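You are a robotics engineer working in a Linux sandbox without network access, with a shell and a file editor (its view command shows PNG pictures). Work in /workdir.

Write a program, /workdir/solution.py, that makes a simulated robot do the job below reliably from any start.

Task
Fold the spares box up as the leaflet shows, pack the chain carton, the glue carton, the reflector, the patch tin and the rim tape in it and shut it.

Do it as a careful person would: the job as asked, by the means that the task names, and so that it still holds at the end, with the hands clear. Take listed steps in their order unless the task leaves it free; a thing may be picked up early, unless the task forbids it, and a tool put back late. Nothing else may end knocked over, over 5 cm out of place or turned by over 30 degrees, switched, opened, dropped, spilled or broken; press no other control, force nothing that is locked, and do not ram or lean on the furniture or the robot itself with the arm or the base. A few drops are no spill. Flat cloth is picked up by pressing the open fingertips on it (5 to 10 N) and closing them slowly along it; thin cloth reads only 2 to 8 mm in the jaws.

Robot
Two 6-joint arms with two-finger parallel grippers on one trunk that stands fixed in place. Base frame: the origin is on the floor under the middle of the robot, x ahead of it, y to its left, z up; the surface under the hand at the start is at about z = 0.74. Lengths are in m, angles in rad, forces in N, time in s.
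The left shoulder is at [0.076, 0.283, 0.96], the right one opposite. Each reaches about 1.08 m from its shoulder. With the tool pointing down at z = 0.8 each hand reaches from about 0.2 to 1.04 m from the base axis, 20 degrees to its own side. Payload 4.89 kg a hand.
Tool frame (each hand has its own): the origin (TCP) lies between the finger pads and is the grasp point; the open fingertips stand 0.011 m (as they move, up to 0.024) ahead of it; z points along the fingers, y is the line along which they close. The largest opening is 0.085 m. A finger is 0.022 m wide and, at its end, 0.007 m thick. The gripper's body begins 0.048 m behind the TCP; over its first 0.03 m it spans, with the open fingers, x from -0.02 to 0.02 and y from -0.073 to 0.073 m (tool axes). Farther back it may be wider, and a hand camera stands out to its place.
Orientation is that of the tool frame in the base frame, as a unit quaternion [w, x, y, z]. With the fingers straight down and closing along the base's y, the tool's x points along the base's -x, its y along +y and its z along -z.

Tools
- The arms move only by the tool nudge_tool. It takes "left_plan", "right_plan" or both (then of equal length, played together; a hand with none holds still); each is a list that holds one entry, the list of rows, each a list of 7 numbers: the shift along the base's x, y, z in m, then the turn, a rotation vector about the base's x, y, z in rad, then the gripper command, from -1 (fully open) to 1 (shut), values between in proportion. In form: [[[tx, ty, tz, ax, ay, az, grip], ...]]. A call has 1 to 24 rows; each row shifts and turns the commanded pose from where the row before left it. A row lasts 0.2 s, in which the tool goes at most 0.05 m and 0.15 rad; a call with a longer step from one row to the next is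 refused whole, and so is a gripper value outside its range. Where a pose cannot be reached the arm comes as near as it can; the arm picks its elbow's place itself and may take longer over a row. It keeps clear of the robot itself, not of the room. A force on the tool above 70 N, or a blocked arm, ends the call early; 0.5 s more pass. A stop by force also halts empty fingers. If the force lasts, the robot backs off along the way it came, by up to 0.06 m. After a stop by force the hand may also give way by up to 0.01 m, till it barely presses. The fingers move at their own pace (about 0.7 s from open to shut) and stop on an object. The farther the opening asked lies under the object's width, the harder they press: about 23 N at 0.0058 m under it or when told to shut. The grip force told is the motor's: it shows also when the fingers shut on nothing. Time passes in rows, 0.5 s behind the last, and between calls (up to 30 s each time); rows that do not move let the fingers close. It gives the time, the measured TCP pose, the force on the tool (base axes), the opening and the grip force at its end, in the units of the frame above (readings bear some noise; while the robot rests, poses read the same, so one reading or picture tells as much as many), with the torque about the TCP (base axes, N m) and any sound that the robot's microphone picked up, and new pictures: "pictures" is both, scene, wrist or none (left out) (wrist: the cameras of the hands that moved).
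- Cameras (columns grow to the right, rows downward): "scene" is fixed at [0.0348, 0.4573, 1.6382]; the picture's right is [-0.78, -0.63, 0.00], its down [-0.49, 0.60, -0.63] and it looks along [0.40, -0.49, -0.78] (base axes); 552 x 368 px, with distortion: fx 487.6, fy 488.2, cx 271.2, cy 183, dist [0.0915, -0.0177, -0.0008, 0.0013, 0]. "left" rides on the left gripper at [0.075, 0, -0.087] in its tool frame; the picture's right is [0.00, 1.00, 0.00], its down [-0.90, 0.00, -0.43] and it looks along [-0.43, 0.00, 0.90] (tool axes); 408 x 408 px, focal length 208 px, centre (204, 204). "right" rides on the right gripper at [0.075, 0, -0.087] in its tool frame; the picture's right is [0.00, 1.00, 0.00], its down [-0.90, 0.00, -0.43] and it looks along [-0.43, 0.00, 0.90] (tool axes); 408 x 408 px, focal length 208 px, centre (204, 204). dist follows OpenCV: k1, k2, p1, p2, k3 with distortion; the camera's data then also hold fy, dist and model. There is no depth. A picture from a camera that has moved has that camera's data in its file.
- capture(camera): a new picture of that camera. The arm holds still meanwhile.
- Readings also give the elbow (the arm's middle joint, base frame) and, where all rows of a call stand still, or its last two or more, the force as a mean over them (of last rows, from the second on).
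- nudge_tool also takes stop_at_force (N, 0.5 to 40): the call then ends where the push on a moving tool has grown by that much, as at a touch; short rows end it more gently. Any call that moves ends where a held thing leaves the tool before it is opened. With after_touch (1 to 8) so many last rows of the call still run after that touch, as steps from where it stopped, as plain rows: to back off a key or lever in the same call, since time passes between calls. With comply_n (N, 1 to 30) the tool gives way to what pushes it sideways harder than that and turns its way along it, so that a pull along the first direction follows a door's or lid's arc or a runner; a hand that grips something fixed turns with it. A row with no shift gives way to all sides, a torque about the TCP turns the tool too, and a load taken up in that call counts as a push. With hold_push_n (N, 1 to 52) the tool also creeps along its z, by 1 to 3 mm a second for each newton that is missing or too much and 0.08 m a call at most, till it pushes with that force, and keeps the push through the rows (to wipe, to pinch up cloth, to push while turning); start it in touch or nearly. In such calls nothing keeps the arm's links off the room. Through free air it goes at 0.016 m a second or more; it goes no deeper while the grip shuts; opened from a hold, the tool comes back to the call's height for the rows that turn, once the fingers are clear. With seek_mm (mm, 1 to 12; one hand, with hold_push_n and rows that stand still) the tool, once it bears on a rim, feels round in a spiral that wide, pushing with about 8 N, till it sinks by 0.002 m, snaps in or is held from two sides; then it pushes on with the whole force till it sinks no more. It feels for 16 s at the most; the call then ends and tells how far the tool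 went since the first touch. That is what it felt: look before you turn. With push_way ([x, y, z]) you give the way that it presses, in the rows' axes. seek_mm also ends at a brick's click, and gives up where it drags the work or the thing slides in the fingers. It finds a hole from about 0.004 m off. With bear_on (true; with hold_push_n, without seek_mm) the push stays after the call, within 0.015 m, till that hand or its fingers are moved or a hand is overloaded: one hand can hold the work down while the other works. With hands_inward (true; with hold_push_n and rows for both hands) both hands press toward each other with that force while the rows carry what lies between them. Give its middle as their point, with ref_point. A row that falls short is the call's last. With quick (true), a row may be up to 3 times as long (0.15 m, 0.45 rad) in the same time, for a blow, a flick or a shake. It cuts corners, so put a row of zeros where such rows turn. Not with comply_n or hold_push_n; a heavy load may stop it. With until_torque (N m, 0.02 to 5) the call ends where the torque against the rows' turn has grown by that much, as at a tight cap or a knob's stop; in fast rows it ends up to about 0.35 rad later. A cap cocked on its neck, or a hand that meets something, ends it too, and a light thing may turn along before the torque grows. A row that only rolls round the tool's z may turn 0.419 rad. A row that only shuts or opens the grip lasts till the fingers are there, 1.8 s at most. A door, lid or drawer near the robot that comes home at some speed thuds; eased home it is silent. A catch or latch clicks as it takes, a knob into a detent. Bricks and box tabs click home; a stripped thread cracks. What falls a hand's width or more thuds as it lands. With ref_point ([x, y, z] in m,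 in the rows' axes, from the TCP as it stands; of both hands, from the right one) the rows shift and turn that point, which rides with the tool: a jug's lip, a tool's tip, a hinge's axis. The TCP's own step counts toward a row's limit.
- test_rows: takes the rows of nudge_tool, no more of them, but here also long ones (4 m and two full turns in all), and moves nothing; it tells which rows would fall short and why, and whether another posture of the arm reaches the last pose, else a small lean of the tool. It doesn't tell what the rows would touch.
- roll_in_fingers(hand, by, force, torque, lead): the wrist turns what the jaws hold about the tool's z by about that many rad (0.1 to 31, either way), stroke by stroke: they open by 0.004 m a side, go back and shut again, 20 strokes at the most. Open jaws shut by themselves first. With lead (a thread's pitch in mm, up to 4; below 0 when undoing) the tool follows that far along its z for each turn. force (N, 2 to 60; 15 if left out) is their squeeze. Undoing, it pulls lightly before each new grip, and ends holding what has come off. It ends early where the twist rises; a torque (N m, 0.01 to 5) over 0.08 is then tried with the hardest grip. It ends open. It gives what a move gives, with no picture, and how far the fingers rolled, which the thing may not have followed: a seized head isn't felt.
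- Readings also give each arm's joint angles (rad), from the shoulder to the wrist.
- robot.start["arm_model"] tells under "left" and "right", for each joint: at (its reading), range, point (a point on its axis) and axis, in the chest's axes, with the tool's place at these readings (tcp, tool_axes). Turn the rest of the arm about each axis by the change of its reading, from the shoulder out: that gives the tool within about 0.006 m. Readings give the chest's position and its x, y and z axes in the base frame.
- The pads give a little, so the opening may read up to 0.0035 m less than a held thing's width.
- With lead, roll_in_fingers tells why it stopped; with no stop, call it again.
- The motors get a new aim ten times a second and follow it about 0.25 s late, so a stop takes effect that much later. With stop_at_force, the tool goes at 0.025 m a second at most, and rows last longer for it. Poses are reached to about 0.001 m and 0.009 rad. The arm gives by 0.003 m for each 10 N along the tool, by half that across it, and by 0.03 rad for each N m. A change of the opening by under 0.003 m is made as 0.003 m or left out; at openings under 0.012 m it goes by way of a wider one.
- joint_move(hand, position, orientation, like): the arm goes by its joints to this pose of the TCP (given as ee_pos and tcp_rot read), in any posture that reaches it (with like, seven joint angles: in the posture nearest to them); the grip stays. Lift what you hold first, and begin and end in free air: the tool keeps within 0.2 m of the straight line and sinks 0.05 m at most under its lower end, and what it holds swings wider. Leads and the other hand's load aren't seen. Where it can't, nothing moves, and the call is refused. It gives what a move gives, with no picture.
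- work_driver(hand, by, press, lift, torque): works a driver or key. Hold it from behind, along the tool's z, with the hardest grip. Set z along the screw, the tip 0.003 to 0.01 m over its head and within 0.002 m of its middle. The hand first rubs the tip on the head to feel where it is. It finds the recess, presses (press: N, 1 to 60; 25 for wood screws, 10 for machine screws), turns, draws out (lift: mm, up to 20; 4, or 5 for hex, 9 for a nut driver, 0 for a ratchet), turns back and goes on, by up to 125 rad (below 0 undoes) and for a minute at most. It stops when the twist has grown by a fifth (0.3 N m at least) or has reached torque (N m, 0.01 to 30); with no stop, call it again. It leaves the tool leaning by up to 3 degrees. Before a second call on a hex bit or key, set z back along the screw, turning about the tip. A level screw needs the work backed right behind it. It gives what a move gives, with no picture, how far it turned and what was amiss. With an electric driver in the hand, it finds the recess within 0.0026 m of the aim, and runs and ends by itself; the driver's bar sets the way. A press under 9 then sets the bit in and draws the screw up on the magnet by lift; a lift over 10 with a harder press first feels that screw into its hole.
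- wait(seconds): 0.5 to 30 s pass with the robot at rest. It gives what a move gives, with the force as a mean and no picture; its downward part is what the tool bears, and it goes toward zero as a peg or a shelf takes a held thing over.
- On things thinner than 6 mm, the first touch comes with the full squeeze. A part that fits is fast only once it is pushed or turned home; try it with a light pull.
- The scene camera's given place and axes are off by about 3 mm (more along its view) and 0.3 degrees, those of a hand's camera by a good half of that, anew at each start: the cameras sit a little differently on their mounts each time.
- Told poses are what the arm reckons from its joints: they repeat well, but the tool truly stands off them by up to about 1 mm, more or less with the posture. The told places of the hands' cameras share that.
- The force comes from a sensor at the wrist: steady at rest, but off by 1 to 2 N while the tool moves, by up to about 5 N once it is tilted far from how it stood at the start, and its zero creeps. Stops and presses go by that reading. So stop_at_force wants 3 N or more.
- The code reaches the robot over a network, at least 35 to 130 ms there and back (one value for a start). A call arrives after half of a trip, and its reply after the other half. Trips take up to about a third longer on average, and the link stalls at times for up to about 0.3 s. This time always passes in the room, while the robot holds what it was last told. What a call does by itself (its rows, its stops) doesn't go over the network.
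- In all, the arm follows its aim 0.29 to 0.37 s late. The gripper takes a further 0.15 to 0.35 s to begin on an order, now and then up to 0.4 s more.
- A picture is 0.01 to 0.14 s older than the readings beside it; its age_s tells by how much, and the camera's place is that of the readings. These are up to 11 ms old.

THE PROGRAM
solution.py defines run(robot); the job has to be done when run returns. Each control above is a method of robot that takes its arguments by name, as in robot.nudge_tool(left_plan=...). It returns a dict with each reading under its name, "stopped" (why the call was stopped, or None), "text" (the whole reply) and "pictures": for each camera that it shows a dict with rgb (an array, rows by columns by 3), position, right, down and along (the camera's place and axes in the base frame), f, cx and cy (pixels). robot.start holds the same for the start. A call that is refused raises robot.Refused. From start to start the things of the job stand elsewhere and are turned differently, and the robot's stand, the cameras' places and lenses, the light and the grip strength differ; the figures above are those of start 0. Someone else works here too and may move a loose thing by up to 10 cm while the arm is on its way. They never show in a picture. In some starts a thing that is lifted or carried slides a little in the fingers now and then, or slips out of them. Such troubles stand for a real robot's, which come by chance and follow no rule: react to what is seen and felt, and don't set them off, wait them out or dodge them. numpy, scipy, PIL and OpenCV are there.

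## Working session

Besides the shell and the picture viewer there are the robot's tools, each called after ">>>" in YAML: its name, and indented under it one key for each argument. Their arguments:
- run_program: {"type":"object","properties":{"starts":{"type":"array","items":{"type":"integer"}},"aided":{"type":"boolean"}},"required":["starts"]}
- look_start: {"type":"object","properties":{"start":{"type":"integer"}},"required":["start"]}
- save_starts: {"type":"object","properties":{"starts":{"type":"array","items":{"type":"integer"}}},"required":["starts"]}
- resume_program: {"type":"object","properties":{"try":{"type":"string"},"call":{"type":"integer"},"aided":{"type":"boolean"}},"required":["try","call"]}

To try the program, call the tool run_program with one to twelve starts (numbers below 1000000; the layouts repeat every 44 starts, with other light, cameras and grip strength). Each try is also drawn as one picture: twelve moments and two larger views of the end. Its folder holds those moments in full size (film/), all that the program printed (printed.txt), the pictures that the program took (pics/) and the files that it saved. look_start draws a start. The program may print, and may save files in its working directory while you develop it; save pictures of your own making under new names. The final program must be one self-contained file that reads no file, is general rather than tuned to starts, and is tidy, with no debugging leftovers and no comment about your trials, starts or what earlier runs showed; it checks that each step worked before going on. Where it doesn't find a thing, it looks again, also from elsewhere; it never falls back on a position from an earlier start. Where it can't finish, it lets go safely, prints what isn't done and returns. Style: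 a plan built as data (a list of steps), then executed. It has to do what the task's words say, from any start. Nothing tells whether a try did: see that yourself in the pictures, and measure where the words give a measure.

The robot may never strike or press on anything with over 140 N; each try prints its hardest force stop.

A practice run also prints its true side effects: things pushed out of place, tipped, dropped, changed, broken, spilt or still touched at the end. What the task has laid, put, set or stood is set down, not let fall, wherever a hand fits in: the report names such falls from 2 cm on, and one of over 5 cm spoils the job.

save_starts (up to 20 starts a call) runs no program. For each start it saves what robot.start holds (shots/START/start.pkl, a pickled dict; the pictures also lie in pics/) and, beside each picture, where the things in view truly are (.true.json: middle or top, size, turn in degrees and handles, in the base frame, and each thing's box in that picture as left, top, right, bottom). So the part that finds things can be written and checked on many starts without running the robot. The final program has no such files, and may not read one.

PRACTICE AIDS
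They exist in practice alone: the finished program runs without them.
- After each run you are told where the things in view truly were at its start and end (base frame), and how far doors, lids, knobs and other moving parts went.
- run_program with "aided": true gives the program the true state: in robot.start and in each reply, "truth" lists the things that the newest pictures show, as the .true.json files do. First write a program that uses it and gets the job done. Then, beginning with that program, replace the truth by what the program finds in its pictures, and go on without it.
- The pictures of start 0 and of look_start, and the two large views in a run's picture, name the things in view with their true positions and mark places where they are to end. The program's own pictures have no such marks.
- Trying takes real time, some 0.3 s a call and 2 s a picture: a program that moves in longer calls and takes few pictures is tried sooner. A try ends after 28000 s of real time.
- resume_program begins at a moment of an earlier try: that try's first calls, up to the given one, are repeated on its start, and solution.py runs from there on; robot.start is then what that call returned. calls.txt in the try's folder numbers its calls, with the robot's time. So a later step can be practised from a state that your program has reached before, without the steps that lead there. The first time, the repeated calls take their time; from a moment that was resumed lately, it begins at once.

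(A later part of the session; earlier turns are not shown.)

```bash
cd /workdir; cat src/a_base.py src/b_arm.py
```

```text
"""Folds the spares box as its leaflet shows, packs the five spares and shuts it.

Work is laid out in the box's own frame, in mm and degrees: the origin lies on the table
under the middle of the floor, +X points to the side nearest the robot, +Y to the lid.
Card springs back, so every crease is bent well past the angle at which it has to rest.
"""
import re
from collections import Counter, namedtuple
from contextlib import suppress
from copy import deepcopy
from functools import lru_cache
from itertools import product

import cv2
import numpy as np
from scipy.spatial.distance import cdist
from scipy.spatial.transform import Rotation

TABLE = 0.74
X, Y, Z = np.eye(3)

# The blank: where its creases lie and how wide its panels are.
CARD = 3.0
SIDE, EAR, FRONT, KNEE, BACK, WING = 101.4, 88.3, -91.5, -148.0, 91.6, 96.8
WALL, WALL_TOP, LID = 53.1, 6.7, 173.2

# Half the width of a fingertip.
FINGER = 11.0

# A pose of a hand: its fingertips, the way they point, the side of its camera, its opening.
Spot = namedtuple('Spot', 'tip along camera gap', defaults=[0])


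class Failed(Exception):
    """The job cannot go on."""


class Missed(Failed):
    """A step did not work, but may be tried again."""


def unit(v):
    return v / np.linalg.norm(v, axis=-1, keepdims=True)


def cos_sin(degrees):
    return np.cos(np.radians(degrees)), np.sin(np.radians(degrees))


def dot(a, b):
    return (a * b).sum(-1, keepdims=True)


def turn(vector):
    """The rotation matrix of a rotation vector in rad."""
    return Rotation.from_rotvec(vector).as_matrix()


def heading(degrees):
    return np.array([*cos_sin(degrees), 0])


def span(first, last, step):
    """Evenly spaced values from first to last, at most step apart."""
    return np.linspace(first, last, int(np.ceil(abs(last - first) / step)) + 1)


def upright(x, y, z, camera, gap=0):
    return Spot(np.array([x, y, z], float), -Z, camera, gap)


def raised(spot, z):
    return spot._replace(tip=np.array([spot.tip[0], spot.tip[1], z]))


class Frame:
    """A frame on the table top: x and y in m and yaw in rad in the base frame, mm inside."""

    def __init__(self, x, y, yaw):
        self.place = np.array([x, y, yaw], float)
        self.origin = np.array([x, y, TABLE])
        self.axes = turn(yaw * Z)

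    def to_base(self, points):
        return self.origin + np.asarray(points, float) @ self.axes.T / 1000

    def to_local(self, points):
        return (np.asarray(points, float) - self.origin) @ self.axes * 1000

    def shifted(self, x, y, degrees=0.0):
        return Frame(*self.to_base([x, y, 0])[:2], self.place[2] + np.radians(degrees))

    def toward(self, other, share):
        return Frame(*(self.place + (other.place - self.place) * share))

    def distance(self, other):
        """About how far, in mm, a point of the box lies apart in the two frames."""
        points = 100 * np.array([X, -X, Y, -Y])
        return 1000 * np.linalg.norm(self.to_base(points) - other.to_base(points), axis=1).max()


# ---------------------------------------------------------------- arms

# Bulges of a hand's way through free air: forward, to its own side and up, the least first.
DETOURS = sorted(product(span(-0.16, 0.16, 0.08), (-0.08, 0, 0.08, 0.16, 0.28), (0, 0.1, 0.2)),
                 key=np.linalg.norm)


def tip_length(gap):
    """How far, in m, the fingertips stand ahead of the TCP at an opening in mm."""
    return np.interp(gap, [0, 9, 21, 42, 64, 85], [23.7, 24.6, 25.0, 23.4, 19.3, 12.8]) / 1000


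def poses_for(spots, box):
    """The TCP positions and tool axes, in the base frame, for spots in the box's frame."""
    tip, along, camera, gap = (np.array(column, float) for column in zip(*spots))
    along = unit(along)
    camera = unit(camera - along * dot(camera, along))
    tool = box.axes @ np.stack([camera, np.cross(along, camera), along], -1)
    return box.to_base(tip) - tool[:, :, 2] * tip_length(gap)[:, None], tool


def beads(first, last, radius, count):
    """Spheres (x, y, z, radius) along a line, or along each of many lines."""
    centres = np.linspace(first, last, count, axis=-2)
    return np.concatenate([centres, np.full_like(centres[..., :1], radius)], -1)


def specks(frame, points):
    """Points of a frame as spheres without size in the base frame."""
    return np.c_[frame.to_base(points), np.zeros(len(points))]


@lru_cache
def gripper_spheres(gap):
    """The gripper and its camera as spheres in the tool frame, in m."""
    half, tip = gap / 2000, tip_length(gap)
    parts = [beads([0, 0, -0.085], [0, 0, -0.142], 0.043, 3),
             beads([-0.042, 0, -0.095], [-0.042, 0, -0.13], 0.024, 2),
             [[0.08, 0, -0.1, 0.028], [0.05, 0, -0.115, 0.015]]]
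    for side in (-1, 1):
        parts += [beads([0, side * (half + 0.001), tip - 0.006],
                        [0, side * (half + 0.004), tip - 0.034], 0.011, 3),
                  beads([0, side * (half + 0.017), tip - 0.048],
                        [0, side * (0.052 + half / 4), -0.068 - half / 3], 0.018, 4)]
    return np.vstack(parts)


def grippers(tcp, tool, gaps):
    """The gripper's spheres in the base frame at each pose."""
    spheres = np.array([gripper_spheres(gap) for gap in np.broadcast_to(gaps, len(tcp))])
    spheres[..., :3] = spheres[..., :3] @ tool.transpose(0, 2, 1) + tcp[:, None]
    return spheres


def clearance(these, those):
    """The least distance in mm from each of many sets of spheres to all of the others."""
    those = those.reshape(-1, 4)
    apart = cdist(these.reshape(-1, 4)[:, :3], those[:, :3]) - those[:, 3]
    return 1000 * (apart.min(1).reshape(these.shape[:-1]) - these[..., 3]).min(-1)


class Arm:
    """One arm's reach and rough shape, with the elbow up, for many poses at once."""

    def __init__(self, model, chest):
        point, axis = np.array(model['point']), np.array(model['axis'])
        self.base = point[0] + chest
        self.side = np.sign(-self.base[1])
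        self.upper, self.fore = (np.linalg.norm(np.cross(point[j] - point[i], axis[1]))
                                 for i, j in ((1, 3), (3, 4)))
        self.shoulder, self.offset = np.abs((point[[1, 5]] - point[0]) @ axis[1])
        self.wrist, self.tool = np.abs(axis[5:] @ (model['tcp'] - point[5]))

    def layout(self, tcp, along):
        """The wrist's middle, the arm's plane as two level ways, and the wrist's forward way."""
        middle = tcp - self.tool * along
        x, y, _ = (middle - self.base).T
        pan = np.arctan2(y, x) - self.side * np.arcsin(np.minimum(1, self.offset / np.hypot(x, y)))
        out = np.stack([np.cos(pan), np.sin(pan), 0 * pan], -1)
        across = np.cross(Z, out)
        return middle, out, self.side * across, unit(np.cross(along, across))

    def roll(self, tcp, tool):
        """The last joint's angle at each pose."""
        camera, along = tool[:, :, 0], tool[:, :, 2]
        back = -self.layout(tcp, along)[3]
        return np.arctan2(dot(np.cross(back, camera), along), dot(back, camera))

    def rolls_freely(self, tcp, tool):
        """Whether the wrist can go from each pose to the next without passing its stop."""
        return (np.abs(np.diff(self.roll(tcp, tool), axis=0)) < np.pi).all()

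    def rolled(self, tcp, along, roll):
        """The tool's axes at each place, with the last joint at these angles."""
        back = -self.layout(tcp, along)[3]
        camera = np.cos(roll) * back + np.sin(roll) * np.cross(along, back)
        return np.stack([camera, np.cross(along, camera), along], -1)

    def shape(self, tcp, tool, gaps):
        """The arm as spheres at each pose, and by about how many mm each is within reach.

        The spheres run from the post to the gripper; the caps of the joints come last.
        """
        along = tool[:, :, 2]
        middle, out, inward, forward = self.layout(tcp, along)
        knuckle = middle - self.wrist * forward
        r, h = dot(knuckle - self.base, out), dot(knuckle - self.base, Z)
        reach = np.hypot(r, h)
        rise = np.arctan2(h, r) + np.arccos(np.clip(
            (reach ** 2 + self.upper ** 2 - self.fore ** 2) / (2 * reach * self.upper), -1, 1))
        base = self.base + 0 * tcp
        elbow = base + self.upper * (np.cos(rise) * out + np.sin(rise) * Z)
        wrist, shoulder = knuckle - self.offset * inward, self.shoulder * inward
        spheres = np.concatenate([
            beads(base - 0.15 * Z, base, 0.065, 3), beads(base, base + shoulder, 0.065, 3),
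            beads(base + shoulder, elbow + shoulder, 0.058, 8),
            beads(elbow + shoulder, elbow, 0.06, 3), beads(elbow, wrist, 0.043, 9),
            beads(wrist - 0.015 * inward, knuckle, 0.043, 4),
            beads(knuckle - 0.02 * forward, middle, 0.043, 4),
            beads(middle - 0.02 * along, middle + 0.1 * along, 0.043, 4),
            grippers(tcp, tool, gaps),
            beads(base + 1.1 * shoulder, base, 0.08, 1),
            beads(elbow + 1.15 * shoulder, elbow, 0.102, 1), beads(elbow, elbow, 0.08, 1),
            beads(wrist - 0.02 * inward, wrist, 0.058, 2)], 1)
        root, end = spheres[:, :14, None], spheres[:, None, 25:-5]
        fold = np.linalg.norm(root[..., :3] - end[..., :3], axis=-1) - root[..., 3] - end[..., 3]
        ease = np.c_[1000 * (self.upper + self.fore - 0.008 - reach), 1000 * (r - 0.06),
                     1000 * fold.min((1, 2)) - 28, 150 * (2.98 - np.abs(self.roll(tcp, tool)))]
        return spheres, ease.min(1)


class Room:
    """What stands round the box: the robot's slab, the leaflet, the board of spares and the rack.

    The table's frame lies at its near left corner, and the rack stands beside that end.
    """

    def __init__(self):
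        self.table = self.leaflet = self.board = None

    def clearance(self, spheres, board=True):
        """The least distance in mm from each set of spheres to these things."""
        centre, radius = spheres[..., :3], 1000 * spheres[..., 3]
        apart = 1000 * np.hypot(np.maximum(centre[..., 0] - 0.162, 0),
                                np.maximum(centre[..., 2] - 0.8, 0))
        if self.table:
            u, v, z = np.moveaxis(self.table.to_local(centre), -1, 0)
            apart = np.minimum(apart, np.hypot(np.maximum(390 - u, 0), np.maximum(15 - v, 0)))
        if self.leaflet:
            u, v, z = np.moveaxis(self.leaflet.to_local(centre), -1, 0)
            apart = np.minimum(apart, np.max(
                [np.abs(u) - 215, 0.42 * z - 0.907 * v, z - 268, v - 200], 0))
        if self.board and board:
            u, v, z = np.moveaxis(self.board.to_local(centre), -1, 0)
            apart = np.minimum(apart, np.max([np.abs(u) - 80, np.abs(v) - 145, z - 33], 0))
        return (apart - radius).min(-1)


class Hand:
    """Moves one hand through spots of the box's frame, at least APART mm from the other arm."""
    APART = 12

    def __init__(self, rig, name):
        self.rig, self.name, self.other = rig, name, None
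        self.arm = Arm(rig.reading['arm_model'][name], np.array(rig.reading['chest position']))
        self.gap = min(85, round(self.opening()))
        self.aim = self.pose()
        self.pin = self.unloaded = self.carrying = self.home = self.parked = None
        self.set_home(0.33, -0.58 if name == 'right' else 0.42)

    def set_home(self, x, y):
        """Choose where the hand parks; return the mm that it has to spare there."""
        self.home = np.array([x, y, 1.09]), turn(np.pi * Y)
        self.parked = self.arm.shape(self.home[0][None], self.home[1][None], 85)[0]
        return self.rig.room.clearance(self.parked[0, 3:])

    def read(self, what):
        return np.array(self.rig.reading[f'{self.name}_{what}'], float)

    def pose(self):
        w, x, y, z = self.read('tcp_rot')
        return self.read('ee_pos'), Rotation.from_quat([x, y, z, w]).as_matrix()

    def opening(self):
        return 1000 * float(self.read('finger_gap'))

    def force(self):
        return self.read('wrist_force') @ self.rig.box.axes

    def tip(self):
        tcp, tool = self.pose()
        return self.rig.box.to_local(tcp + tool[:, 2] * tip_length(self.gap))

    def spheres(self):
        tcp, tool = self.pose()
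        return self.arm.shape(tcp[None], tool[None], self.gap)[0]

    def fits(self, spots, box, board=True):
        """The arm's spheres at these spots, and its mm to spare while the other is parked."""
        spheres, ease = self.arm.shape(*poses_for(spots, box), [spot.gap for spot in spots])
        return spheres, np.min([ease, self.rig.room.clearance(spheres[:, 3:], board) - 3,
                                clearance(spheres, self.other.parked) - self.APART], 0)

    def play(self, rows, **options):
        """Send rows of shifts and turns, with the opening that the hand is to have."""
        plan = [[[*map(float, row), 1 - 2 * self.gap / 85] for row in rows]]
        return self.rig.call('nudge_tool', **{f'{self.name}_plan': plan}, **options)

    def follow(self, tcps, tools, step=40, guard=None):
        """Go through poses, step mm a row. With a guard in N, say whether a touch ended it."""
        rows, goals = [], []
        for goal, (tcp, tool) in enumerate(zip(tcps, tools)):
            shift, twist = tcp - self.aim[0], Rotation.from_matrix(tool @ self.aim[1].T).as_rotvec()
            count = int(max(1000 * np.linalg.norm(shift) / step, np.linalg.norm(twist) / 0.14)) + 1
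            rows += [np.r_[shift, twist] / count] * count
            goals += [goal] * count
            self.aim = tcp, tool
        options = {'stop_at_force': guard} if guard else {}
        for first in range(0, len(rows), 24):
            reply = self.play(rows[first:first + 24], **options)
            stopped = reply['stopped'] or ('out of reach' in reply['text'] and 'out of reach')
            if not stopped:
                continue
            self.aim = self.pose()
            let_go = re.search(r'row (\d+).*left the tool', stopped)
            if let_go and self.carrying:
                raise Missed(f'the {self.carrying} slipped out of the fingers')
            if let_go:
                goal = goals[first + int(let_go[1]) - 1]
                return self.follow(tcps[goal:], tools[goal:], step, guard)
            if guard and reply['stopped']:
                return True
            self.rig.margin += 8
            raise Missed(f'the {self.name} hand was stopped: {stopped}')
        return False

    def move(self, *spots, step=40, guard=None):
        self.gap = spots[-1].gap
        return self.follow(*poses_for(spots, self.rig.box), step, guard)

    def grip(self, gap):
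        """Set the opening where the hand stands and return the opening that it reads."""
        self.gap = gap
        stopped = self.play(np.zeros((1, 6)))['stopped']
        if stopped and 'left the tool' not in stopped:
            raise Missed(f'the {self.name} hand was stopped: {stopped}')
        self.rig.wait(0.5)
        return self.opening()

    def rise(self, height=None):
        """Go straight up until the fingertips are over the box, or at least that high."""
        self.aim = tcp, tool = self.pose()
        rise = ((height or self.rig.headroom) - self.tip()[2]) / 1000
        if rise > 0.002:
            tcps = tcp + np.minimum(rise, [0.004, 0.01, rise / 2, rise])[:, None] * Z
            tools = np.array([tool] * 4)
            apart = clearance(self.arm.shape(tcps, tools, self.gap)[0], self.other.spheres())
            if apart.min() < min(0, apart[0] - 2):
                raise Missed(f'the {self.name} hand is hemmed in')
            self.follow(tcps, tools)
        self.pin = None

    def cross(self, tcp, tool):
        """Go to a pose on a way that is clear of the other arm and the room."""
        first, facing = self.pose()
        ends = np.array([first, tcp])
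        rolls = self.arm.roll(ends, np.array([facing, tool]))
        count = int(max(np.ptp(rolls) / 0.12, np.linalg.norm(tcp - first) / 0.035)) + 6
        t = np.linspace(0, 1, count)[:, None]
        along = unit(facing[:, 2] * (1 - t) + tool[:, 2] * t)
        line = first + (tcp - first) * t + abs(tcp[2] - first[2]) * t * (1 - t) * Z
        ways = []
        for detour in DETOURS:
            tcps = line + np.multiply(detour, [1, -self.arm.side, 1]) * np.sin(np.pi * t)
            tools = self.arm.rolled(tcps, along, rolls[0] * (1 - t) + rolls[1] * t)
            spheres, ease = self.arm.shape(tcps, tools, self.gap)
            if self.carrying:
                end = 0.03 * tools[:, :, 0]
                spheres = np.concatenate([spheres, beads(tcps - end, tcps + end, 0.024, 3)], 1)
            spare = np.array([ease, self.rig.room.clearance(spheres[:, 3:]) - 10,
                              clearance(spheres, self.other.spheres()) - self.APART - 6])
            wanted = np.minimum(self.rig.margin, spare[:, [0, -1]].min(1))
            ways.append(((wanted - spare.min(1)).max(), tcps, tools))
            if ways[-1][0] < 2:
                break
        lack, tcps, tools = min(ways, key=lambda way: way[0])
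        if lack > max(2, self.rig.margin + 7):
            raise Failed(f'the {self.name} hand finds no free way')
        self.follow(tcps[1:], tools[1:])
        self.aim = self.pose()

    def travel(self, spot, height=None):
        """Go up, across and down to a spot in free air."""
        height = height or self.rig.headroom
        self.rise(height)
        self.gap = spot.gap
        tcps, tools = poses_for([raised(spot, max(height, spot.tip[2]))], self.rig.box)
        self.cross(tcps[0], tools[0])
        self.move(spot)
        self.aim = self.pose()

    def park(self):
        """Go out of the other arm's way."""
        if np.linalg.norm(self.pose()[0] - self.home[0]) > 0.01:
            self.rise()
            self.cross(*self.home)

    def touch(self, spot, guard=4, step=1):
        """Feel down to a spot; return the fingertips' height at a touch, else None."""
        return self.tip()[2] if self.move(spot, step=step, guard=guard) else None

    def let_go(self):
        """Set down what the hand carries and open it if it grips anything."""
        self.aim = tcp, tool = self.pose()
        gripping, carrying, self.carrying = self.opening() > self.gap + 1.4, self.carrying, None
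        if gripping and carrying:
            self.follow([tcp - self.tip()[2] / 1000 * Z], [tool], step=2, guard=4)
        if gripping:
            self.grip(min(85, round(self.opening()) + (8 if carrying else 22)))

    def bear(self, push=0 * Z):
        """Press down and stay so, pushing sideways by as many N as asked."""
        excess = (self.force() - self.unloaded + push) * [1, 1, 0]
        self.play([np.r_[self.rig.box.axes @ excess / 3200, 0, 0, 0]] + [np.zeros(6)] * 4,
                  hold_push_n=35, bear_on=True, push_way=[0, 0, -1])
        self.aim = self.pose()


class Rig:
    """The robot with its newest readings, and what is known about the box and the room.

    The margin is how many mm more than usual the arms are to keep to spare. Locked folds are
    not measured any more. Until the box is found, its frame lies in the middle of the work area.
    """

    def __init__(self, robot):
        self.robot, self.reading, self.clicks = robot, robot.start, 0
        self.misses, self.margin = Counter(), 0
        self.box, self.room = Frame(0.55, -0.15, np.pi), Room()
        self.folds, self.locked, self.headroom = {}, set(), 110
        self.spares, self.origins, self.packed = {}, {}, []
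        self.mounts = {camera: np.zeros(6) for camera in ('scene', 'left', 'right')}
        self.hands = self.left, self.right = Hand(self, 'left'), Hand(self, 'right')
        self.left.other, self.right.other = self.right, self.left

    def call(self, control, **arguments):
        """Use one of the robot's controls; keep its readings and count the clicks heard."""
        try:
            reply = getattr(self.robot, control)(**arguments)
        except self.robot.Refused as refusal:
            raise Failed(f'{control} was refused: {refusal}') from refusal
        if 'left_ee_pos' in reply:
            self.reading = reply
        self.clicks += sum(line.count('click') for line in reply['text'].splitlines()
                           if line.startswith('heard'))
        return reply

    def wait(self, seconds):
        self.call('wait', seconds=seconds)

    def let_go(self):
        """Free both hands and take them away."""
        for action in (self.left.let_go, self.right.let_go, self.park):
            with suppress(Failed):
                action()

    def park(self):
        """Park both hands, the one that holds the box last unless it hems the other in."""
        first, last = sorted(self.hands, key=lambda hand: (hand.pin is not None, -hand.tip()[2]))
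        try:
            first.park()
        except Failed:
            last.park()
            first.park()
        last.park()
```

```bash
cd /workdir; cat src/c_model.py src/e_pack0.py src/c_eyes0.py; grep -n "def footprint" -A22 src/*.py | head -40
```

```text
# ---------------------------------------------------------------- the blank's shape

def prism(ring, thickness):
    """A solid as the corners of its two faces."""
    return np.array([ring, np.add(ring, thickness)])


def block(length, width, height, z=0):
    u, v = length / 2, width / 2
    return prism([(u, v, z), (-u, v, z), (-u, -v, z), (u, -v, z)], height * Z)


def disc(width, height, z=0):
    return prism([width / 2 * heading(angle) + z * Z for angle in range(0, 360, 15)], height * Z)


def both_halves(*points):
    """A panel's outline from the points of one half, as (along its crease, out from it)."""
    return [*points, *((-u, v) for u, v in reversed(points))]


def panels(folds):
    """The box's panels as named prisms in its frame, with the creases at these angles."""
    found = {}

    def add(name, origin, along, out, up, outline):
        c, s = cos_sin(folds.get(name, 0))
        out, up = c * out + s * up, c * up - s * out
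        found[name] = prism(origin + np.array(outline) @ [along, out] - CARD / 2 * up, CARD * up)
        return origin, out, up

    middle = CARD / 2 * Z
    add('floor', middle + FRONT * Y, X, Y, Z, both_halves((SIDE, 0), (SIDE, BACK - FRONT)))
    for side, sx in (('near', X), ('far', -X)):
        origin, out, up = add(f'{side} side', middle + SIDE * sx, Y, sx, Z,
                              both_halves((EAR, 0), (EAR, 53.5)))
        for end, sy in (('back', Y), ('front', -Y)):
            add(f'{side} {end} ear', origin + EAR * sy, out, sy, up,
                [(3.6, 0), (52, 0), (52, 48), (42, 58.6), (3.6, 58.6)])
    origin, out, up = add('front wall', middle + FRONT * Y, X, -Y, Z,
                          both_halves((103, 0), (103, WALL)))
    origin, out, up = add('wall top', origin + WALL * out, X, out, up,
                          both_halves((99, 0), (99, WALL_TOP)))
    add('inner wall', origin + WALL_TOP * out, X, out, up,
        both_halves((99, 0), (96, 52), (73, 52), (73, 55), (39, 55), (39, 52)))
    origin, out, up = add('back wall', middle + BACK * Y, X, Y, Z,
                          both_halves((102, 0), (102, WALL)))
    origin, out, up = add('lid', origin + WALL * out, X, out, up, both_halves((98, 0), (98, LID)))
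    add('flap', origin + LID * out, X, out, up, both_halves((92, 0), (80.5, 44.8)))
    for side, sx in (('near', X), ('far', -X)):
        add(f'{side} wing', origin + WING * sx, out, sx, up,
            [(6, 0), (10.3, 15), (23.3, 28), (40.3, 38), (55.3, 46), (148.3, 46), (166.3, 0)])
    return found


def footprint(folds):
    """Points along the edges of all panels."""
    return np.vstack([np.linspace(panel[0], np.roll(panel[0], 1, 0), 4).reshape(-1, 3)
                      for panel in panels(folds).values()])


Spare = namedtuple('Spare', 'name size place camera')
SPARES = [Spare('glue carton', (86, 26, 20), (-43, 7), X), Spare('reflector', (64, 36, 18), (-42, -42), -Y),
          Spare('rim tape', (50, 50, 17), (-38, 52), -Y), Spare('chain carton', (90, 46, 22), (40, -28), -Y),
          Spare('patch tin', (52, 52, 19), (38, 51), -Y)]
class Pack(Step):
    def __init__(self, spare): self.spare, self.title, self.number = spare, f'pack the {spare.name}', 7.5 + SPARES.index(spare) / 100
    def ways(self): return [(self.spare.camera,), (-self.spare.camera,)]
    def spots(self, camera): return [upright(*self.spare.place, z, camera, self.spare.size[1]) for z in (7, 160)]
    def suits(self, rig, hand):
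        spots = [upright(x, y, 60, unit(rig.room.board.to_local(hand.arm.base) * [1, 1, 0])) for x in (-50, 50) for y in (-110, 110)]
        return hand.arm.shape(*poses_for(spots, rig.room.board), 0)[1].min() > 0
    def do(self, rig, hand, camera):
        spare = self.spare; w = spare.size[1]
        go_looking(rig, hand, rig.box.to_local(rig.room.board.origin)); T = truth_of(rig, hand.name); keep(rig, hand, T)
        t = T[spare.name]; c = rig.box.to_local(t['centre']); x = heading(t['yaw']) @ rig.box.axes
        if x @ (rig.box.to_local(hand.arm.base) - c) < 0: x = -x
        hand.travel(upright(c[0], c[1], 90, x, w + 18)); T = truth_of(rig, hand.name); keep(rig, hand, T)
        c = rig.box.to_local(T[spare.name]['centre'])
        hand.move(upright(c[0], c[1], 14, x, w + 18)); g = hand.grip(w - 7)
        hand.travel(upright(*spare.place, 110, camera, w - 7), height=110); T = truth_of(rig, hand.name); keep(rig, hand, T)
        if 'spares box' in T: rig.box = frame_from(T)
        hand.move(upright(*spare.place, 16, camera, w - 7)); z = hand.touch(upright(*spare.place, 3, camera, w - 7), step=2)
        log('  set', spare.name, round(g, 1), round(hand.opening(), 1), z and round(z, 1))
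        hand.grip(w + 7); hand.rise(110)


# ---------------------------------------------------------------- aided stand-ins
PIV = {'left side': (-101.4, 0), 'right side': (101.4, 0), 'back wall': (0, 91.5), 'front wall': (0, -91.5)}
def truth_of(rig, *cams):
    T = {}
    for c in cams:
        r = rig.call('capture', camera=c)
        for t in r.get('truth', []) or []: T[t['name'].replace('spares box ', '')] = t
    return T
def frame_from(T):
    b = T['spares box']; c = np.array(b['centre'][:2]); yaw = np.radians(b['yaw']); pv = dict(PIV)
    if all(abs(T.get(n, {'now': 9})['now']) < 3 for n in ('back wall', 'lid')): pv.update({'lid': (0, 144.7), 'lid flap': (0, 317.9), 'left lid wing': (-96.8, 231.4), 'right lid wing': (96.8, 231.4)})
    a = np.array([(0, 0)] + [pv[n] for n in pv if n in T]) / 1000; w = np.array([c] + [T[n]['pivot'][:2] for n in pv if n in T])
    z = (((w - w.mean(0)) @ [1, 1j]) * np.conj((a - a.mean(0)) @ [1, 1j])).sum() + 0.003 * np.exp(1j * yaw); y = np.angle(z) % (2 * np.pi)
    return Frame(*(w.mean(0) - turn(y * Z)[:2, :2] @ a.mean(0)), y)
def look(rig, hand, stay=False):
    if not stay: go_looking(rig, hand, (120 if 'back wall' in rig.folds and 'lid' not in rig.folds else 50) * Y)
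    T = truth_of(rig, hand.name); keep(rig, hand, T)
    if 'spares box' not in T: T.update(truth_of(rig, 'scene', hand.other.name))
    if 'spares box' in T: rig.box = frame_from(T)
    log('  look', hand.name[0], rig.box.place.round(3), angles(T))
    return rig.box
def room_from(rig, T):
    t = T['box leaflet']; a = np.radians(t['yaw']); f = Frame(*t['centre'][:2], a)
    if f.to_local(rig.box.origin)[1] > 0: f = Frame(*t['centre'][:2], a + np.pi)
    rig.room.leaflet = f.shifted(0, -96.5)
    t = T['spares board']; rig.room.board = Frame(*t['centre'][:2], np.radians(t['yaw']))
def survey(rig):
    A = {t['name'].replace('spares box ', ''): t for t in rig.reading['truth']}
    rig.box = rig.first_box = frame_from(A)
    rig.park(); T = truth_of(rig, 'scene'); A.update(T); keep(rig, None, T)
    for hand, targets in ((rig.right, (80 * Y, -130 * X)), (rig.left, (-300 * Y, -50 * Y))):
        for target in targets:
            go_looking(rig, hand, target); T = truth_of(rig, hand.name); A.update(T); keep(rig, hand, T)
        hand.park()
    room_from(rig, A)


src/c_model.py:56:def footprint(folds):
src/c_model.py-57-    """Points along the edges of all panels."""
src/c_model.py-58-    return np.vstack([np.linspace(panel[0], np.roll(panel[0], 1, 0), 4).reshape(-1, 3)
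src/c_model.py-59-                      for panel in panels(folds).values()])
src/c_model.py-60-
src/c_model.py-61-
```

```bash
cd /workdir; cat src/c_eyes.py src/c_fit.py
```

```text
# ---------------------------------------------------------------- looking

# A thing to find: how it looks, the mm between the points of its outline that are tested, and
# the least share of them that has to lie on an edge.
Sought = namedtuple('Sought', 'name shape tint spacing least')

BLANK = Sought('blank', panels({}), card_tint, 6, 0.45)
TABLE_TOP = Sought('table', {'top': prism(
    [(0, 0, 0), (0, -1272, 0), (780, -1272, 0), (780, 0, 0)], -Z)}, table_tint, 10, 0.25)
LEAFLET = Sought('leaflet', {'face': prism(
    [(-210, 0, 0), (210, 0, 0), (210, 141, 265), (-210, 141, 265)], Y)}, paper_tint, 10, 0.4)
BOARD = Sought('board', {'board': block(160, 290, 9)}, card_tint, 5, 0.5)


def snapshots(rig, *cameras):
    return [View(rig, camera, rig.call('capture', camera=camera)['pictures'][camera])
            for camera in cameras]


def locate(views, sought, *grid):
    """The fit of a thing that is sought on a grid of places; None where it does not show well."""
    frame = search(views, sought.tint, sought.shape, *grid, 4 * sought.spacing)
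    found = fit(views, sought.tint, lambda _: sought.shape, frame, spacing=sought.spacing)
    return found if found.share > sought.least and found.count > 20 else None


def go_looking(rig, hand, target, facing=None):
    """Bring a hand's camera over a point of the box's frame, if asked from a certain side."""
    home = unit(rig.box.to_local(hand.arm.base) * [1, 1, 0] - target * [1, 1, 0])
    liked = 30 * home if facing is None else 150 * facing
    spots = [Spot(target + offset * heading(way) + 250 * Z, -Z, camera,
                  hand.gap if hand.carrying else 85)
             for offset in (40, 100, 170, 250) for way in range(0, 360, 30)
             for camera in (heading(way), home)]
    spheres, spare = hand.fits(spots, rig.box)
    spare = np.minimum(spare, clearance(spheres, hand.other.spheres()) - 45)
    cost = [np.linalg.norm(spot.tip - 250 * Z - target - 60 * spot.camera) - spot.camera @ liked
            for spot in spots] - np.minimum(spare, 60)
    if spare.max() < 0:
        raise Failed(f'the {hand.name} hand cannot get a view')
    hand.travel(spots[np.where(spare > 0, cost, np.inf).argmin()])


def overview(rig, hand, x, y, lean):
    """A view from high over the table, with the hand leaning forward by so many rad."""
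    hand.cross(np.array([x, y, hand.home[0][2]]), turn(-lean * Y) @ hand.home[1])
    view, = snapshots(rig, hand.name)
    hand.park()
    return view


def find(rig, views, sought, *grid):
    """Find a thing in the views; failing that, in views from other places."""
    found = locate(views, sought, *grid)
    for hand, x, y in ((rig.right, 0.55, -0.15), (rig.left, 0.4, 0.05), (rig.right, 0.35, -0.4)):
        if not found:
            views = [views[-1], overview(rig, hand, x, y, 0.3)]
            found = locate(views, sought, *grid)
    if not found:
        raise Failed(f'the {sought.name} is nowhere to be seen')
    return found.frame


def fit_box(rig, views, frames, guesses):
    """The best fit of the box from guesses at its frame and its folds, the likeliest first."""
    fits = []
    for frame, folds in zip(frames, guesses):
        loose = {name: angle for name, angle in folds.items() if name not in rig.locked}
        found = fit(views, card_tint, lambda angles: panels({**folds, **angles}), frame, loose)
        fits.append(found._replace(angles={**folds, **found.angles}))
    merits = [(2 * found.share - 1) * found.count for found in fits]
    merits[0] += 10
    return fits[np.argmax(merits)]


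def look(rig, hand, stay=False, guesses=None):
    """Find the box anew, from other sides if need be; return the fit."""
    guesses = guesses or [rig.folds]
    for facing in (None, -Y, X, Y):
        if facing is not None or not stay:
            go_looking(rig, hand, (100 if rig.locked else 40) * Y, facing)
        views = snapshots(rig, hand.name)
        found = fit_box(rig, views, [rig.box] * len(guesses), guesses)
        if found.share < 0.7 or found.count < 50:
            views += snapshots(rig, 'scene')
            shifts = span(-128, 128, 8)
            frames = [search(views, card_tint, panels(folds), rig.box, span(-36, 36, 3),
                             shifts, shifts) for folds in guesses]
            found = fit_box(rig, views, frames, guesses)
        if found.share > 0.55 and found.count >= 50:
            rig.box = found.frame
            return found
    raise Failed('the box is nowhere to be seen')


def has_moved(rig, hand, stay=False):
    """Look at the box and tell whether it lies elsewhere than was thought."""
    thought = rig.box
    return look(rig, hand, stay).frame.distance(thought) > 8


def calibrate(rig, hand):
    """Learn how a hand's camera sits on its mount, from views of the blank from two sides."""
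    for _ in range(3):
        views = []
        for facing in (Y, -Y):
            go_looking(rig, hand, 70 * Y, facing)
            views += snapshots(rig, hand.name)
        found = fit(views, card_tint, panels, rig.box, cameras=[hand.name])
        singly = [fit([view], card_tint, panels, found.frame, reaches=[2]) for view in views]
        if min(single.share for single in singly) > 0.7:
            rig.box = found.frame
            return
        rig.mounts[hand.name][:] = 0
        look(rig, hand)
    raise Failed(f'the {hand.name} camera does not see the blank well')


def survey(rig):
    """Find the blank and all that stands round it."""
    room = rig.room
    rig.park()
    views = snapshots(rig, 'left', 'right')
    views += [overview(rig, rig.right, 0.42, -0.2, 0.45), overview(rig, rig.left, 0.38, 0.15, 0.3)]
    shifts = span(-360, 360, 10)
    rig.box = find(rig, views, BLANK, rig.box, span(-54, 54, 3), shifts, shifts)
    room.table = find(rig, views, TABLE_TOP, Frame(*rig.box.place[:2], 0), span(-55, 55, 1),
                      span(-310, -90, 10), span(350, 850, 10))
    room.leaflet = find(rig, views, LEAFLET, room.table.shifted(400, -600, -90), span(-30, 30, 2),
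                        span(-240, 240, 12), span(-120, 120, 12))
    for view in views:
        view.hide(BLANK.shape, rig.box)
        view.hide(LEAFLET.shape, room.leaflet)
    room.board = find(rig, views, BOARD, room.table.shifted(300, -230), span(-90, 87, 3),
                      span(-240, 240, 10), span(-160, 160, 10))
    for hand in (rig.right, rig.left):
        rig.park()
        calibrate(rig, hand)

# ---------------------------------------------------------------- finding shapes in pictures

class View:
    """A picture as logarithms of red, green and blue, blank where the robot is in the way."""

    def __init__(self, rig, camera, picture):
        self.camera, self.mount = camera, rig.mounts[camera]
        self.eye = np.array(picture['position'])
        self.axes = np.array([picture['right'], picture['down'], picture['along']]).T
        self.focus = np.array([picture['f'], picture.get('fy') or picture['f']])
        self.centre = np.array([picture['cx'], picture['cy']]) - 0.5
        rgb = np.array(picture['rgb'], np.float32)
        if picture.get('dist') is not None:
            lens = np.r_[np.c_[np.diag(self.focus), self.centre], [Z]]
            rgb = cv2.undistort(rgb, lens, np.array(picture['dist']))
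        self.logs = np.log(cv2.GaussianBlur(rgb, (0, 0), 0.7) + 6)
        hidden = self.hidden(np.vstack([hand.spheres()[0] for hand in rig.hands]))
        self.logs[hidden | (rgb.sum(-1) == 0)] = np.nan
        self.logs[[0, -1]] = self.logs[:, [0, -1]] = np.nan

    def hidden(self, spheres):
        """Which pixels look at these spheres."""
        rows, columns = self.logs.shape[:2]
        pixels = np.stack(np.meshgrid(np.arange(1, columns, 3), np.arange(1, rows, 3)), -1)
        rays = unit(np.dstack([(pixels - self.centre) / self.focus, 1 + 0 * pixels[..., 0]]))
        rays = rays @ self.axes.T
        away, radius = spheres[:, :3] - self.eye, spheres[:, 3] + 0.004
        beside = (away ** 2).sum(1) - radius ** 2
        mask = (rays @ away[beside > 0].T > np.sqrt(beside[beside > 0])).any(-1)
        return cv2.resize(np.uint8(mask), (columns, rows), interpolation=cv2.INTER_NEAREST) > 0

    def relative(self, points, nudge=np.zeros(6)):
        """Points of the base frame in the camera's axes, allowing for how it sits on its mount."""
        mount = self.mount + nudge
        return ((points - self.eye) @ self.axes - mount[:3] / 1000) @ turn(np.radians(mount[3:]))

    def project(self, points, nudge=np.zeros(6)):
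        seen = self.relative(points, nudge)
        return self.centre + self.focus * seen[..., :2] / np.maximum(seen[..., 2:], 0.01)

    def hide(self, shape, frame):
        """Blank out a thing that is known, so that it is not taken for another."""
        for solid in shape.values():
            pixels = self.project(frame.to_base(solid.reshape(-1, 3)))
            cv2.fillConvexPoly(self.logs, cv2.convexHull(np.int32(pixels.round())), [np.nan] * 3)


def sample(image, pixels):
    """An image's values at pixel places; not a number outside it."""
    places = np.float32(pixels).reshape(-1, pixels.shape[-2], 2)
    values = cv2.remap(image, places, None, cv2.INTER_LINEAR, borderMode=cv2.BORDER_REPLICATE)
    return values.reshape(pixels.shape[:-1] + image.shape[2:])


def corners_of(shape):
    return np.vstack([solid.reshape(-1, 3) for solid in shape.values()])


def outline(shape, eye, spacing):
    """Points of a shape's outline as seen from an eye in its frame.

    Each comes as shares of the corners, with its level way outward and a weight, which is
    less where edges coincide.
    """
    def shadow(points):
        return eye[:2] + (points[:, :2] - eye[:2]) * eye[2] / np.maximum(eye[2] - points[:, 2:], 80)

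    corners = corners_of(shape)
    low = shadow(corners).min(0) - 12
    flat = shadow(corners) - low
    canvas = np.zeros(np.int32(flat.max(0) + 12)[::-1], np.uint8)
    edges, first = [], 0
    for solid in shape.values():
        rings = first + np.arange(solid.size // 3).reshape(2, -1)
        nexts = np.roll(rings, 1, 1)
        for face in (*rings, *np.r_[rings, nexts[::-1]].T):
            cv2.fillPoly(canvas, [np.int32(16 * flat[face])], 1, shift=4)
        edges += [*zip(rings.flat, nexts.flat), *rings.T]
        first += rings.size
    a, b = np.array(edges).T
    ends = np.cumsum(np.linalg.norm(flat[b] - flat[a], axis=1) + 1e-6)
    places = np.interp(np.arange(spacing / 2, ends[-1], spacing), np.r_[0, ends], range(len(a) + 1))
    edge, part = np.int32(places), places[:, None] % 1
    shares = np.eye(first)[a[edge]] * (1 - part) + np.eye(first)[b[edge]] * part
    across = unit(flat[b[edge]] - flat[a[edge]]) @ [[0, 1], [-1, 0]]
    probes = shadow(shares @ corners) - low + np.array([2, 6, -2, -6])[:, None, None] * across
    covered = canvas[tuple(np.int32(probes.round()).T[::-1])].T > 0
    side = 1 * (~covered[:2].any(0) & covered[2]) - (~covered[2:].any(0) & covered[0])
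    shares, outward = shares[side != 0], (across * side[:, None])[side != 0]
    beside = shadow(shares @ corners) + spacing * outward
    crowd = np.maximum(1 - cdist(beside, beside) / max(spacing, 4) / 2, 0).sum(1)
    return shares, np.c_[outward, 0 * crowd], 2 / crowd


def search(views, tint, shape, pivot, turns, xs, ys, spacing=25):
    """The frame in which a shape's outline stands out best, of a grid round a pivot frame."""
    shares, outward, _ = outline(shape, 1e5 * Z, spacing)
    points, margin = shares @ corners_of(shape), 0.7 * (xs[1] - xs[0]) * outward
    pairs = np.vstack([points - margin, points + margin])
    shifts = np.array(list(product(xs, ys, [0])))
    scores = np.zeros((len(turns), len(shifts)))
    for view in views:
        image = tint(view)
        for score, angle in zip(scores, turns):
            frame = pivot.shifted(0, 0, angle)
            seen = view.relative(frame.to_base(pairs))
            moved = view.relative(frame.to_base(shifts)) - view.relative(frame.origin)
            x, y, depth = np.float32(moved.T[:, :, None]) + np.float32(seen.T[:, None])
            depth = np.maximum(depth, 0.01)
            (fx, fy), (cx, cy) = np.float32([view.focus, view.centre])
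            inner, outer = np.hsplit(cv2.remap(image, cx + fx * x / depth, cy + fy * y / depth,
                                               cv2.INTER_NEAREST, borderValue=np.nan), 2)
            score += np.nansum(np.clip(inner - outer, -0.2, 0.2), 1)
    angle, shift = np.unravel_index(scores.argmax(), scores.shape)
    return pivot.shifted(0, 0, turns[angle]).shifted(*shifts[shift, :2])


def edges_near(image, pixels, normals, reach):
    """How far along each normal the image falls most steeply, and by how much."""
    steps = np.arange(-reach - 2, reach + 2.1, 0.5)
    profile = sample(image, pixels[:, None] + steps[:, None] * normals[:, None])
    fall = np.nan_to_num(profile[:, :-6] - profile[:, 6:])
    best = (fall / (1 + (steps[3:-3] / reach) ** 2))[:, 1:-1].argmax(1) + 1
    before, peak, after = (fall[np.arange(len(fall)), best + k] for k in (-1, 0, 1))
    between = np.clip((after - before) / np.maximum(4 * peak - 2 * before - 2 * after, 1e-6), -1, 1)
    seen = np.isfinite(profile[:, len(steps) // 2 + np.array([-4, 0, 4])]).all(1)
    return steps[best + 3] + between / 2, np.where(seen, peak, np.nan)


Fit = namedtuple('Fit', 'frame angles share count')


def fit(views, tint, shape, frame, angles=None, spacing=5, reaches=(8, 5, 3, 2, 2), cameras=()):
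    """Pull a shape's outline onto the edges in the views; shape takes a dict of angles.

    The mounts of the cameras named are refined too. The result tells how many points of the
    outline were in view and what share of them lies on an edge.
    """
    names, given = list(angles or {}), list((angles or {}).values())
    own = 3 + len(names)
    spread = np.r_[30, 30, 10, [4] * len(names), [1.7, 1.7, 1.7, 0.17, 0.17, 0.17] * len(cameras)]
    change, images = np.zeros(len(spread)), [tint(view) for view in views]

    def state(change):
        bent = dict(zip(names, given + change[3:own]))
        return frame.shifted(*change[:3]), bent, dict(zip(cameras, change[own:].reshape(-1, 6)))

    for reach in reaches:
        states = [state(change + step) for step in np.r_[[0 * spread], np.diag(spread / 100)]]
        placed = [place.to_base(corners_of(shape(bent))) for place, bent, _ in states]
        place, bent, _ = states[0]
        found = []
        for view, image in zip(views, images):
            shares, outward, worth = outline(shape(bent), place.to_local(view.eye), spacing)
            pixels = np.array([view.project(shares @ corners, nudges.get(view.camera, np.zeros(6)))
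                               for corners, (_, _, nudges) in zip(placed, states)])
            along = np.cross(outward, Z) @ place.axes.T / 1000
            mm = view.project(shares @ placed[0] + along) - view.project(shares @ placed[0]) + 1e-9
            normals = unit(mm) @ [[0, -1], [1, 0]]
            slopes = 100 * ((pixels[1:] - pixels[0]) * normals).sum(-1).T
            found.append((slopes, worth, 0.8 + 0.7 * np.linalg.norm(mm, axis=1),
                          *edges_near(image, pixels[0], normals, reach)))
        slopes, worth, leeway, offsets, falls = map(np.concatenate, zip(*found))
        strength, step = np.clip(np.nan_to_num(falls) / 0.15, 0, 1) ** 2, 0 * change
        for width in (reach, reach / 2, reach / 3):
            weights = strength / (1 + ((offsets - slopes @ step) / width) ** 2) ** 2
            step = np.linalg.solve((slopes.T * weights) @ slopes + np.eye(len(step)),
                                   (slopes.T * weights) @ offsets - change / spread)
        change += step * spread
    place, bent, nudges = state(change)
    for mount, nudge in {view.camera: (view.mount, nudges.get(view.camera, 0))
                         for view in views}.values():
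        mount += nudge
    count = worth @ np.isfinite(falls)
    good = (falls > 0.06) & (np.abs(offsets - slopes @ step) < leeway)
    return Fit(place, bent, worth @ good / max(count, 1), round(count))


def card_tint(view):
    """A mix of the colours in which card stands out from the table, be it lit or shaded."""
    return view.logs @ np.float32([-0.3, 1.45, -1])


def paper_tint(view):
    return 0.3 * view.logs[..., 2]


def table_tint(view):
    """How nearly each pixel is as brown as the table and the wooden things on it."""
    brown = view.logs @ np.float32([1.3, -1.1, -0.2])
    return 2 * np.clip(brown - np.nanpercentile(brown, 70), -0.18, -0.08)
```

```bash
cd /workdir; grep -n "TRAY\b" src/*.py | head; grep -n "def edge_points" -A14 src/d_fold.py; grep -n "^TRAY" -B3 -A6 src/d_fold.py; cat ed.py; cat final.sh; cat res.py | head -50
```

```text
src/d_fold.py:11:TRAY = np.vstack([SIDES, edge_points([-SIDE, -85, 57], [SIDE, -85, 57])])
src/d_fold.py:12:OVER_TRAY, OVER_LID = 110, 160
src/d_fold.py:167:            self.pins, self.headroom = list(product((0, -30, 30), (-45, -20, 0, 20, 45))), OVER_TRAY
src/d_fold.py:197:    headroom = OVER_TRAY
src/d_fold.py:229:    title, name, headroom = 'fold the front wall up', 'front wall', OVER_TRAY
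src/d_fold.py:265:    title, headroom = 'fold the wall top over and the inner wall down', OVER_TRAY
src/d_fold.py:367:    card = np.vstack([TRAY, *(edge_points(*panels({'back wall': wall, 'lid': 10})[name][0])
src/e_pack.py:86:    return np.vstack([specks(box, TRAY), *(
src/e_pack.py:204:        hand.travel(raised(spot, OVER_TRAY), height=OVER_TRAY)
src/e_pack.py:205:        self.lower(hand, spot, OVER_TRAY)
3:def edge_points(*corners):
4-    """Points along a chain of straight card edges."""
5-    return np.vstack([np.linspace(a, b, 12) for a, b in zip(corners, corners[1:])])
6-
7-
8-# The top edges that a hand has to keep clear of, and heights at which it passes over the box.
9-SIDES = np.vstack([edge_points([s * 45, -EAR, 53], [s * SIDE, -EAR, 53], [s * SIDE, EAR, 53],
10-                               [s * 45, EAR, 53]) for s in (-1, 1)])
11-TRAY = np.vstack([SIDES, edge_points([-SIDE, -85, 57], [SIDE, -85, 57])])
12-OVER_TRAY, OVER_LID = 110, 160
13-
14-
15-def height_of(rig, name):
16-    """How high a panel of the box reaches."""
17-    return panels(rig.folds)[name][..., 2].max()
8-# The top edges that a hand has to keep clear of, and heights at which it passes over the box.
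9-SIDES = np.vstack([edge_points([s * 45, -EAR, 53], [s * SIDE, -EAR, 53], [s * SIDE, EAR, 53],
10-                               [s * 45, EAR, 53]) for s in (-1, 1)])
11:TRAY = np.vstack([SIDES, edge_points([-SIDE, -85, 57], [SIDE, -85, 57])])
12-OVER_TRAY, OVER_LID = 110, 160
13-
14-
15-def height_of(rig, name):
16-    """How high a panel of the box reaches."""
17-    return panels(rig.folds)[name][..., 2].max()
def sub(p,*pairs):
    p='/workdir/src/'+p; s=open(p).read()
    for a,b in zip(pairs[::2],pairs[1::2]):
        assert s.count(a)==1,(p,a,s.count(a)); s=s.replace(a,b)
    open(p,'w').write(s)
cd /workdir; python3 - <<'P'
parts=[open(f'src/{n}.py').read().strip('\n') for n in 'a_base b_arm c_model c_fit c_eyes d_fold e_pack f_plan'.split()]
open('solution.py','w').write('\n\n\n'.join(parts)+'\n')
P
awk 'length>100{print NR": "length}' solution.py; wc -l solution.py
"""python3 res.py RUNPREFIX 'tag substring' [LAST] [extra.py] -> builds solution.py for resume, prints try and call"""
import sys, json, glob, os
run=sorted(glob.glob(f'/workdir/runs/{sys.argv[1]}*'))[-1]
S=[s for s in json.load(open(run+'/states.json')) if sys.argv[2] in s['tag']][0]
src=f'STATE = {S!r}\n'
for a in sys.argv[3:]: src+=open(a).read() if a.endswith('.py') else f'LAST = {a}\n'
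open('/workdir/tmp/extra.py','w').write(src); os.system('sh /workdir/mk.sh /workdir/tmp/extra.py')
print(os.path.basename(run), S['call'], S['tag'])
```

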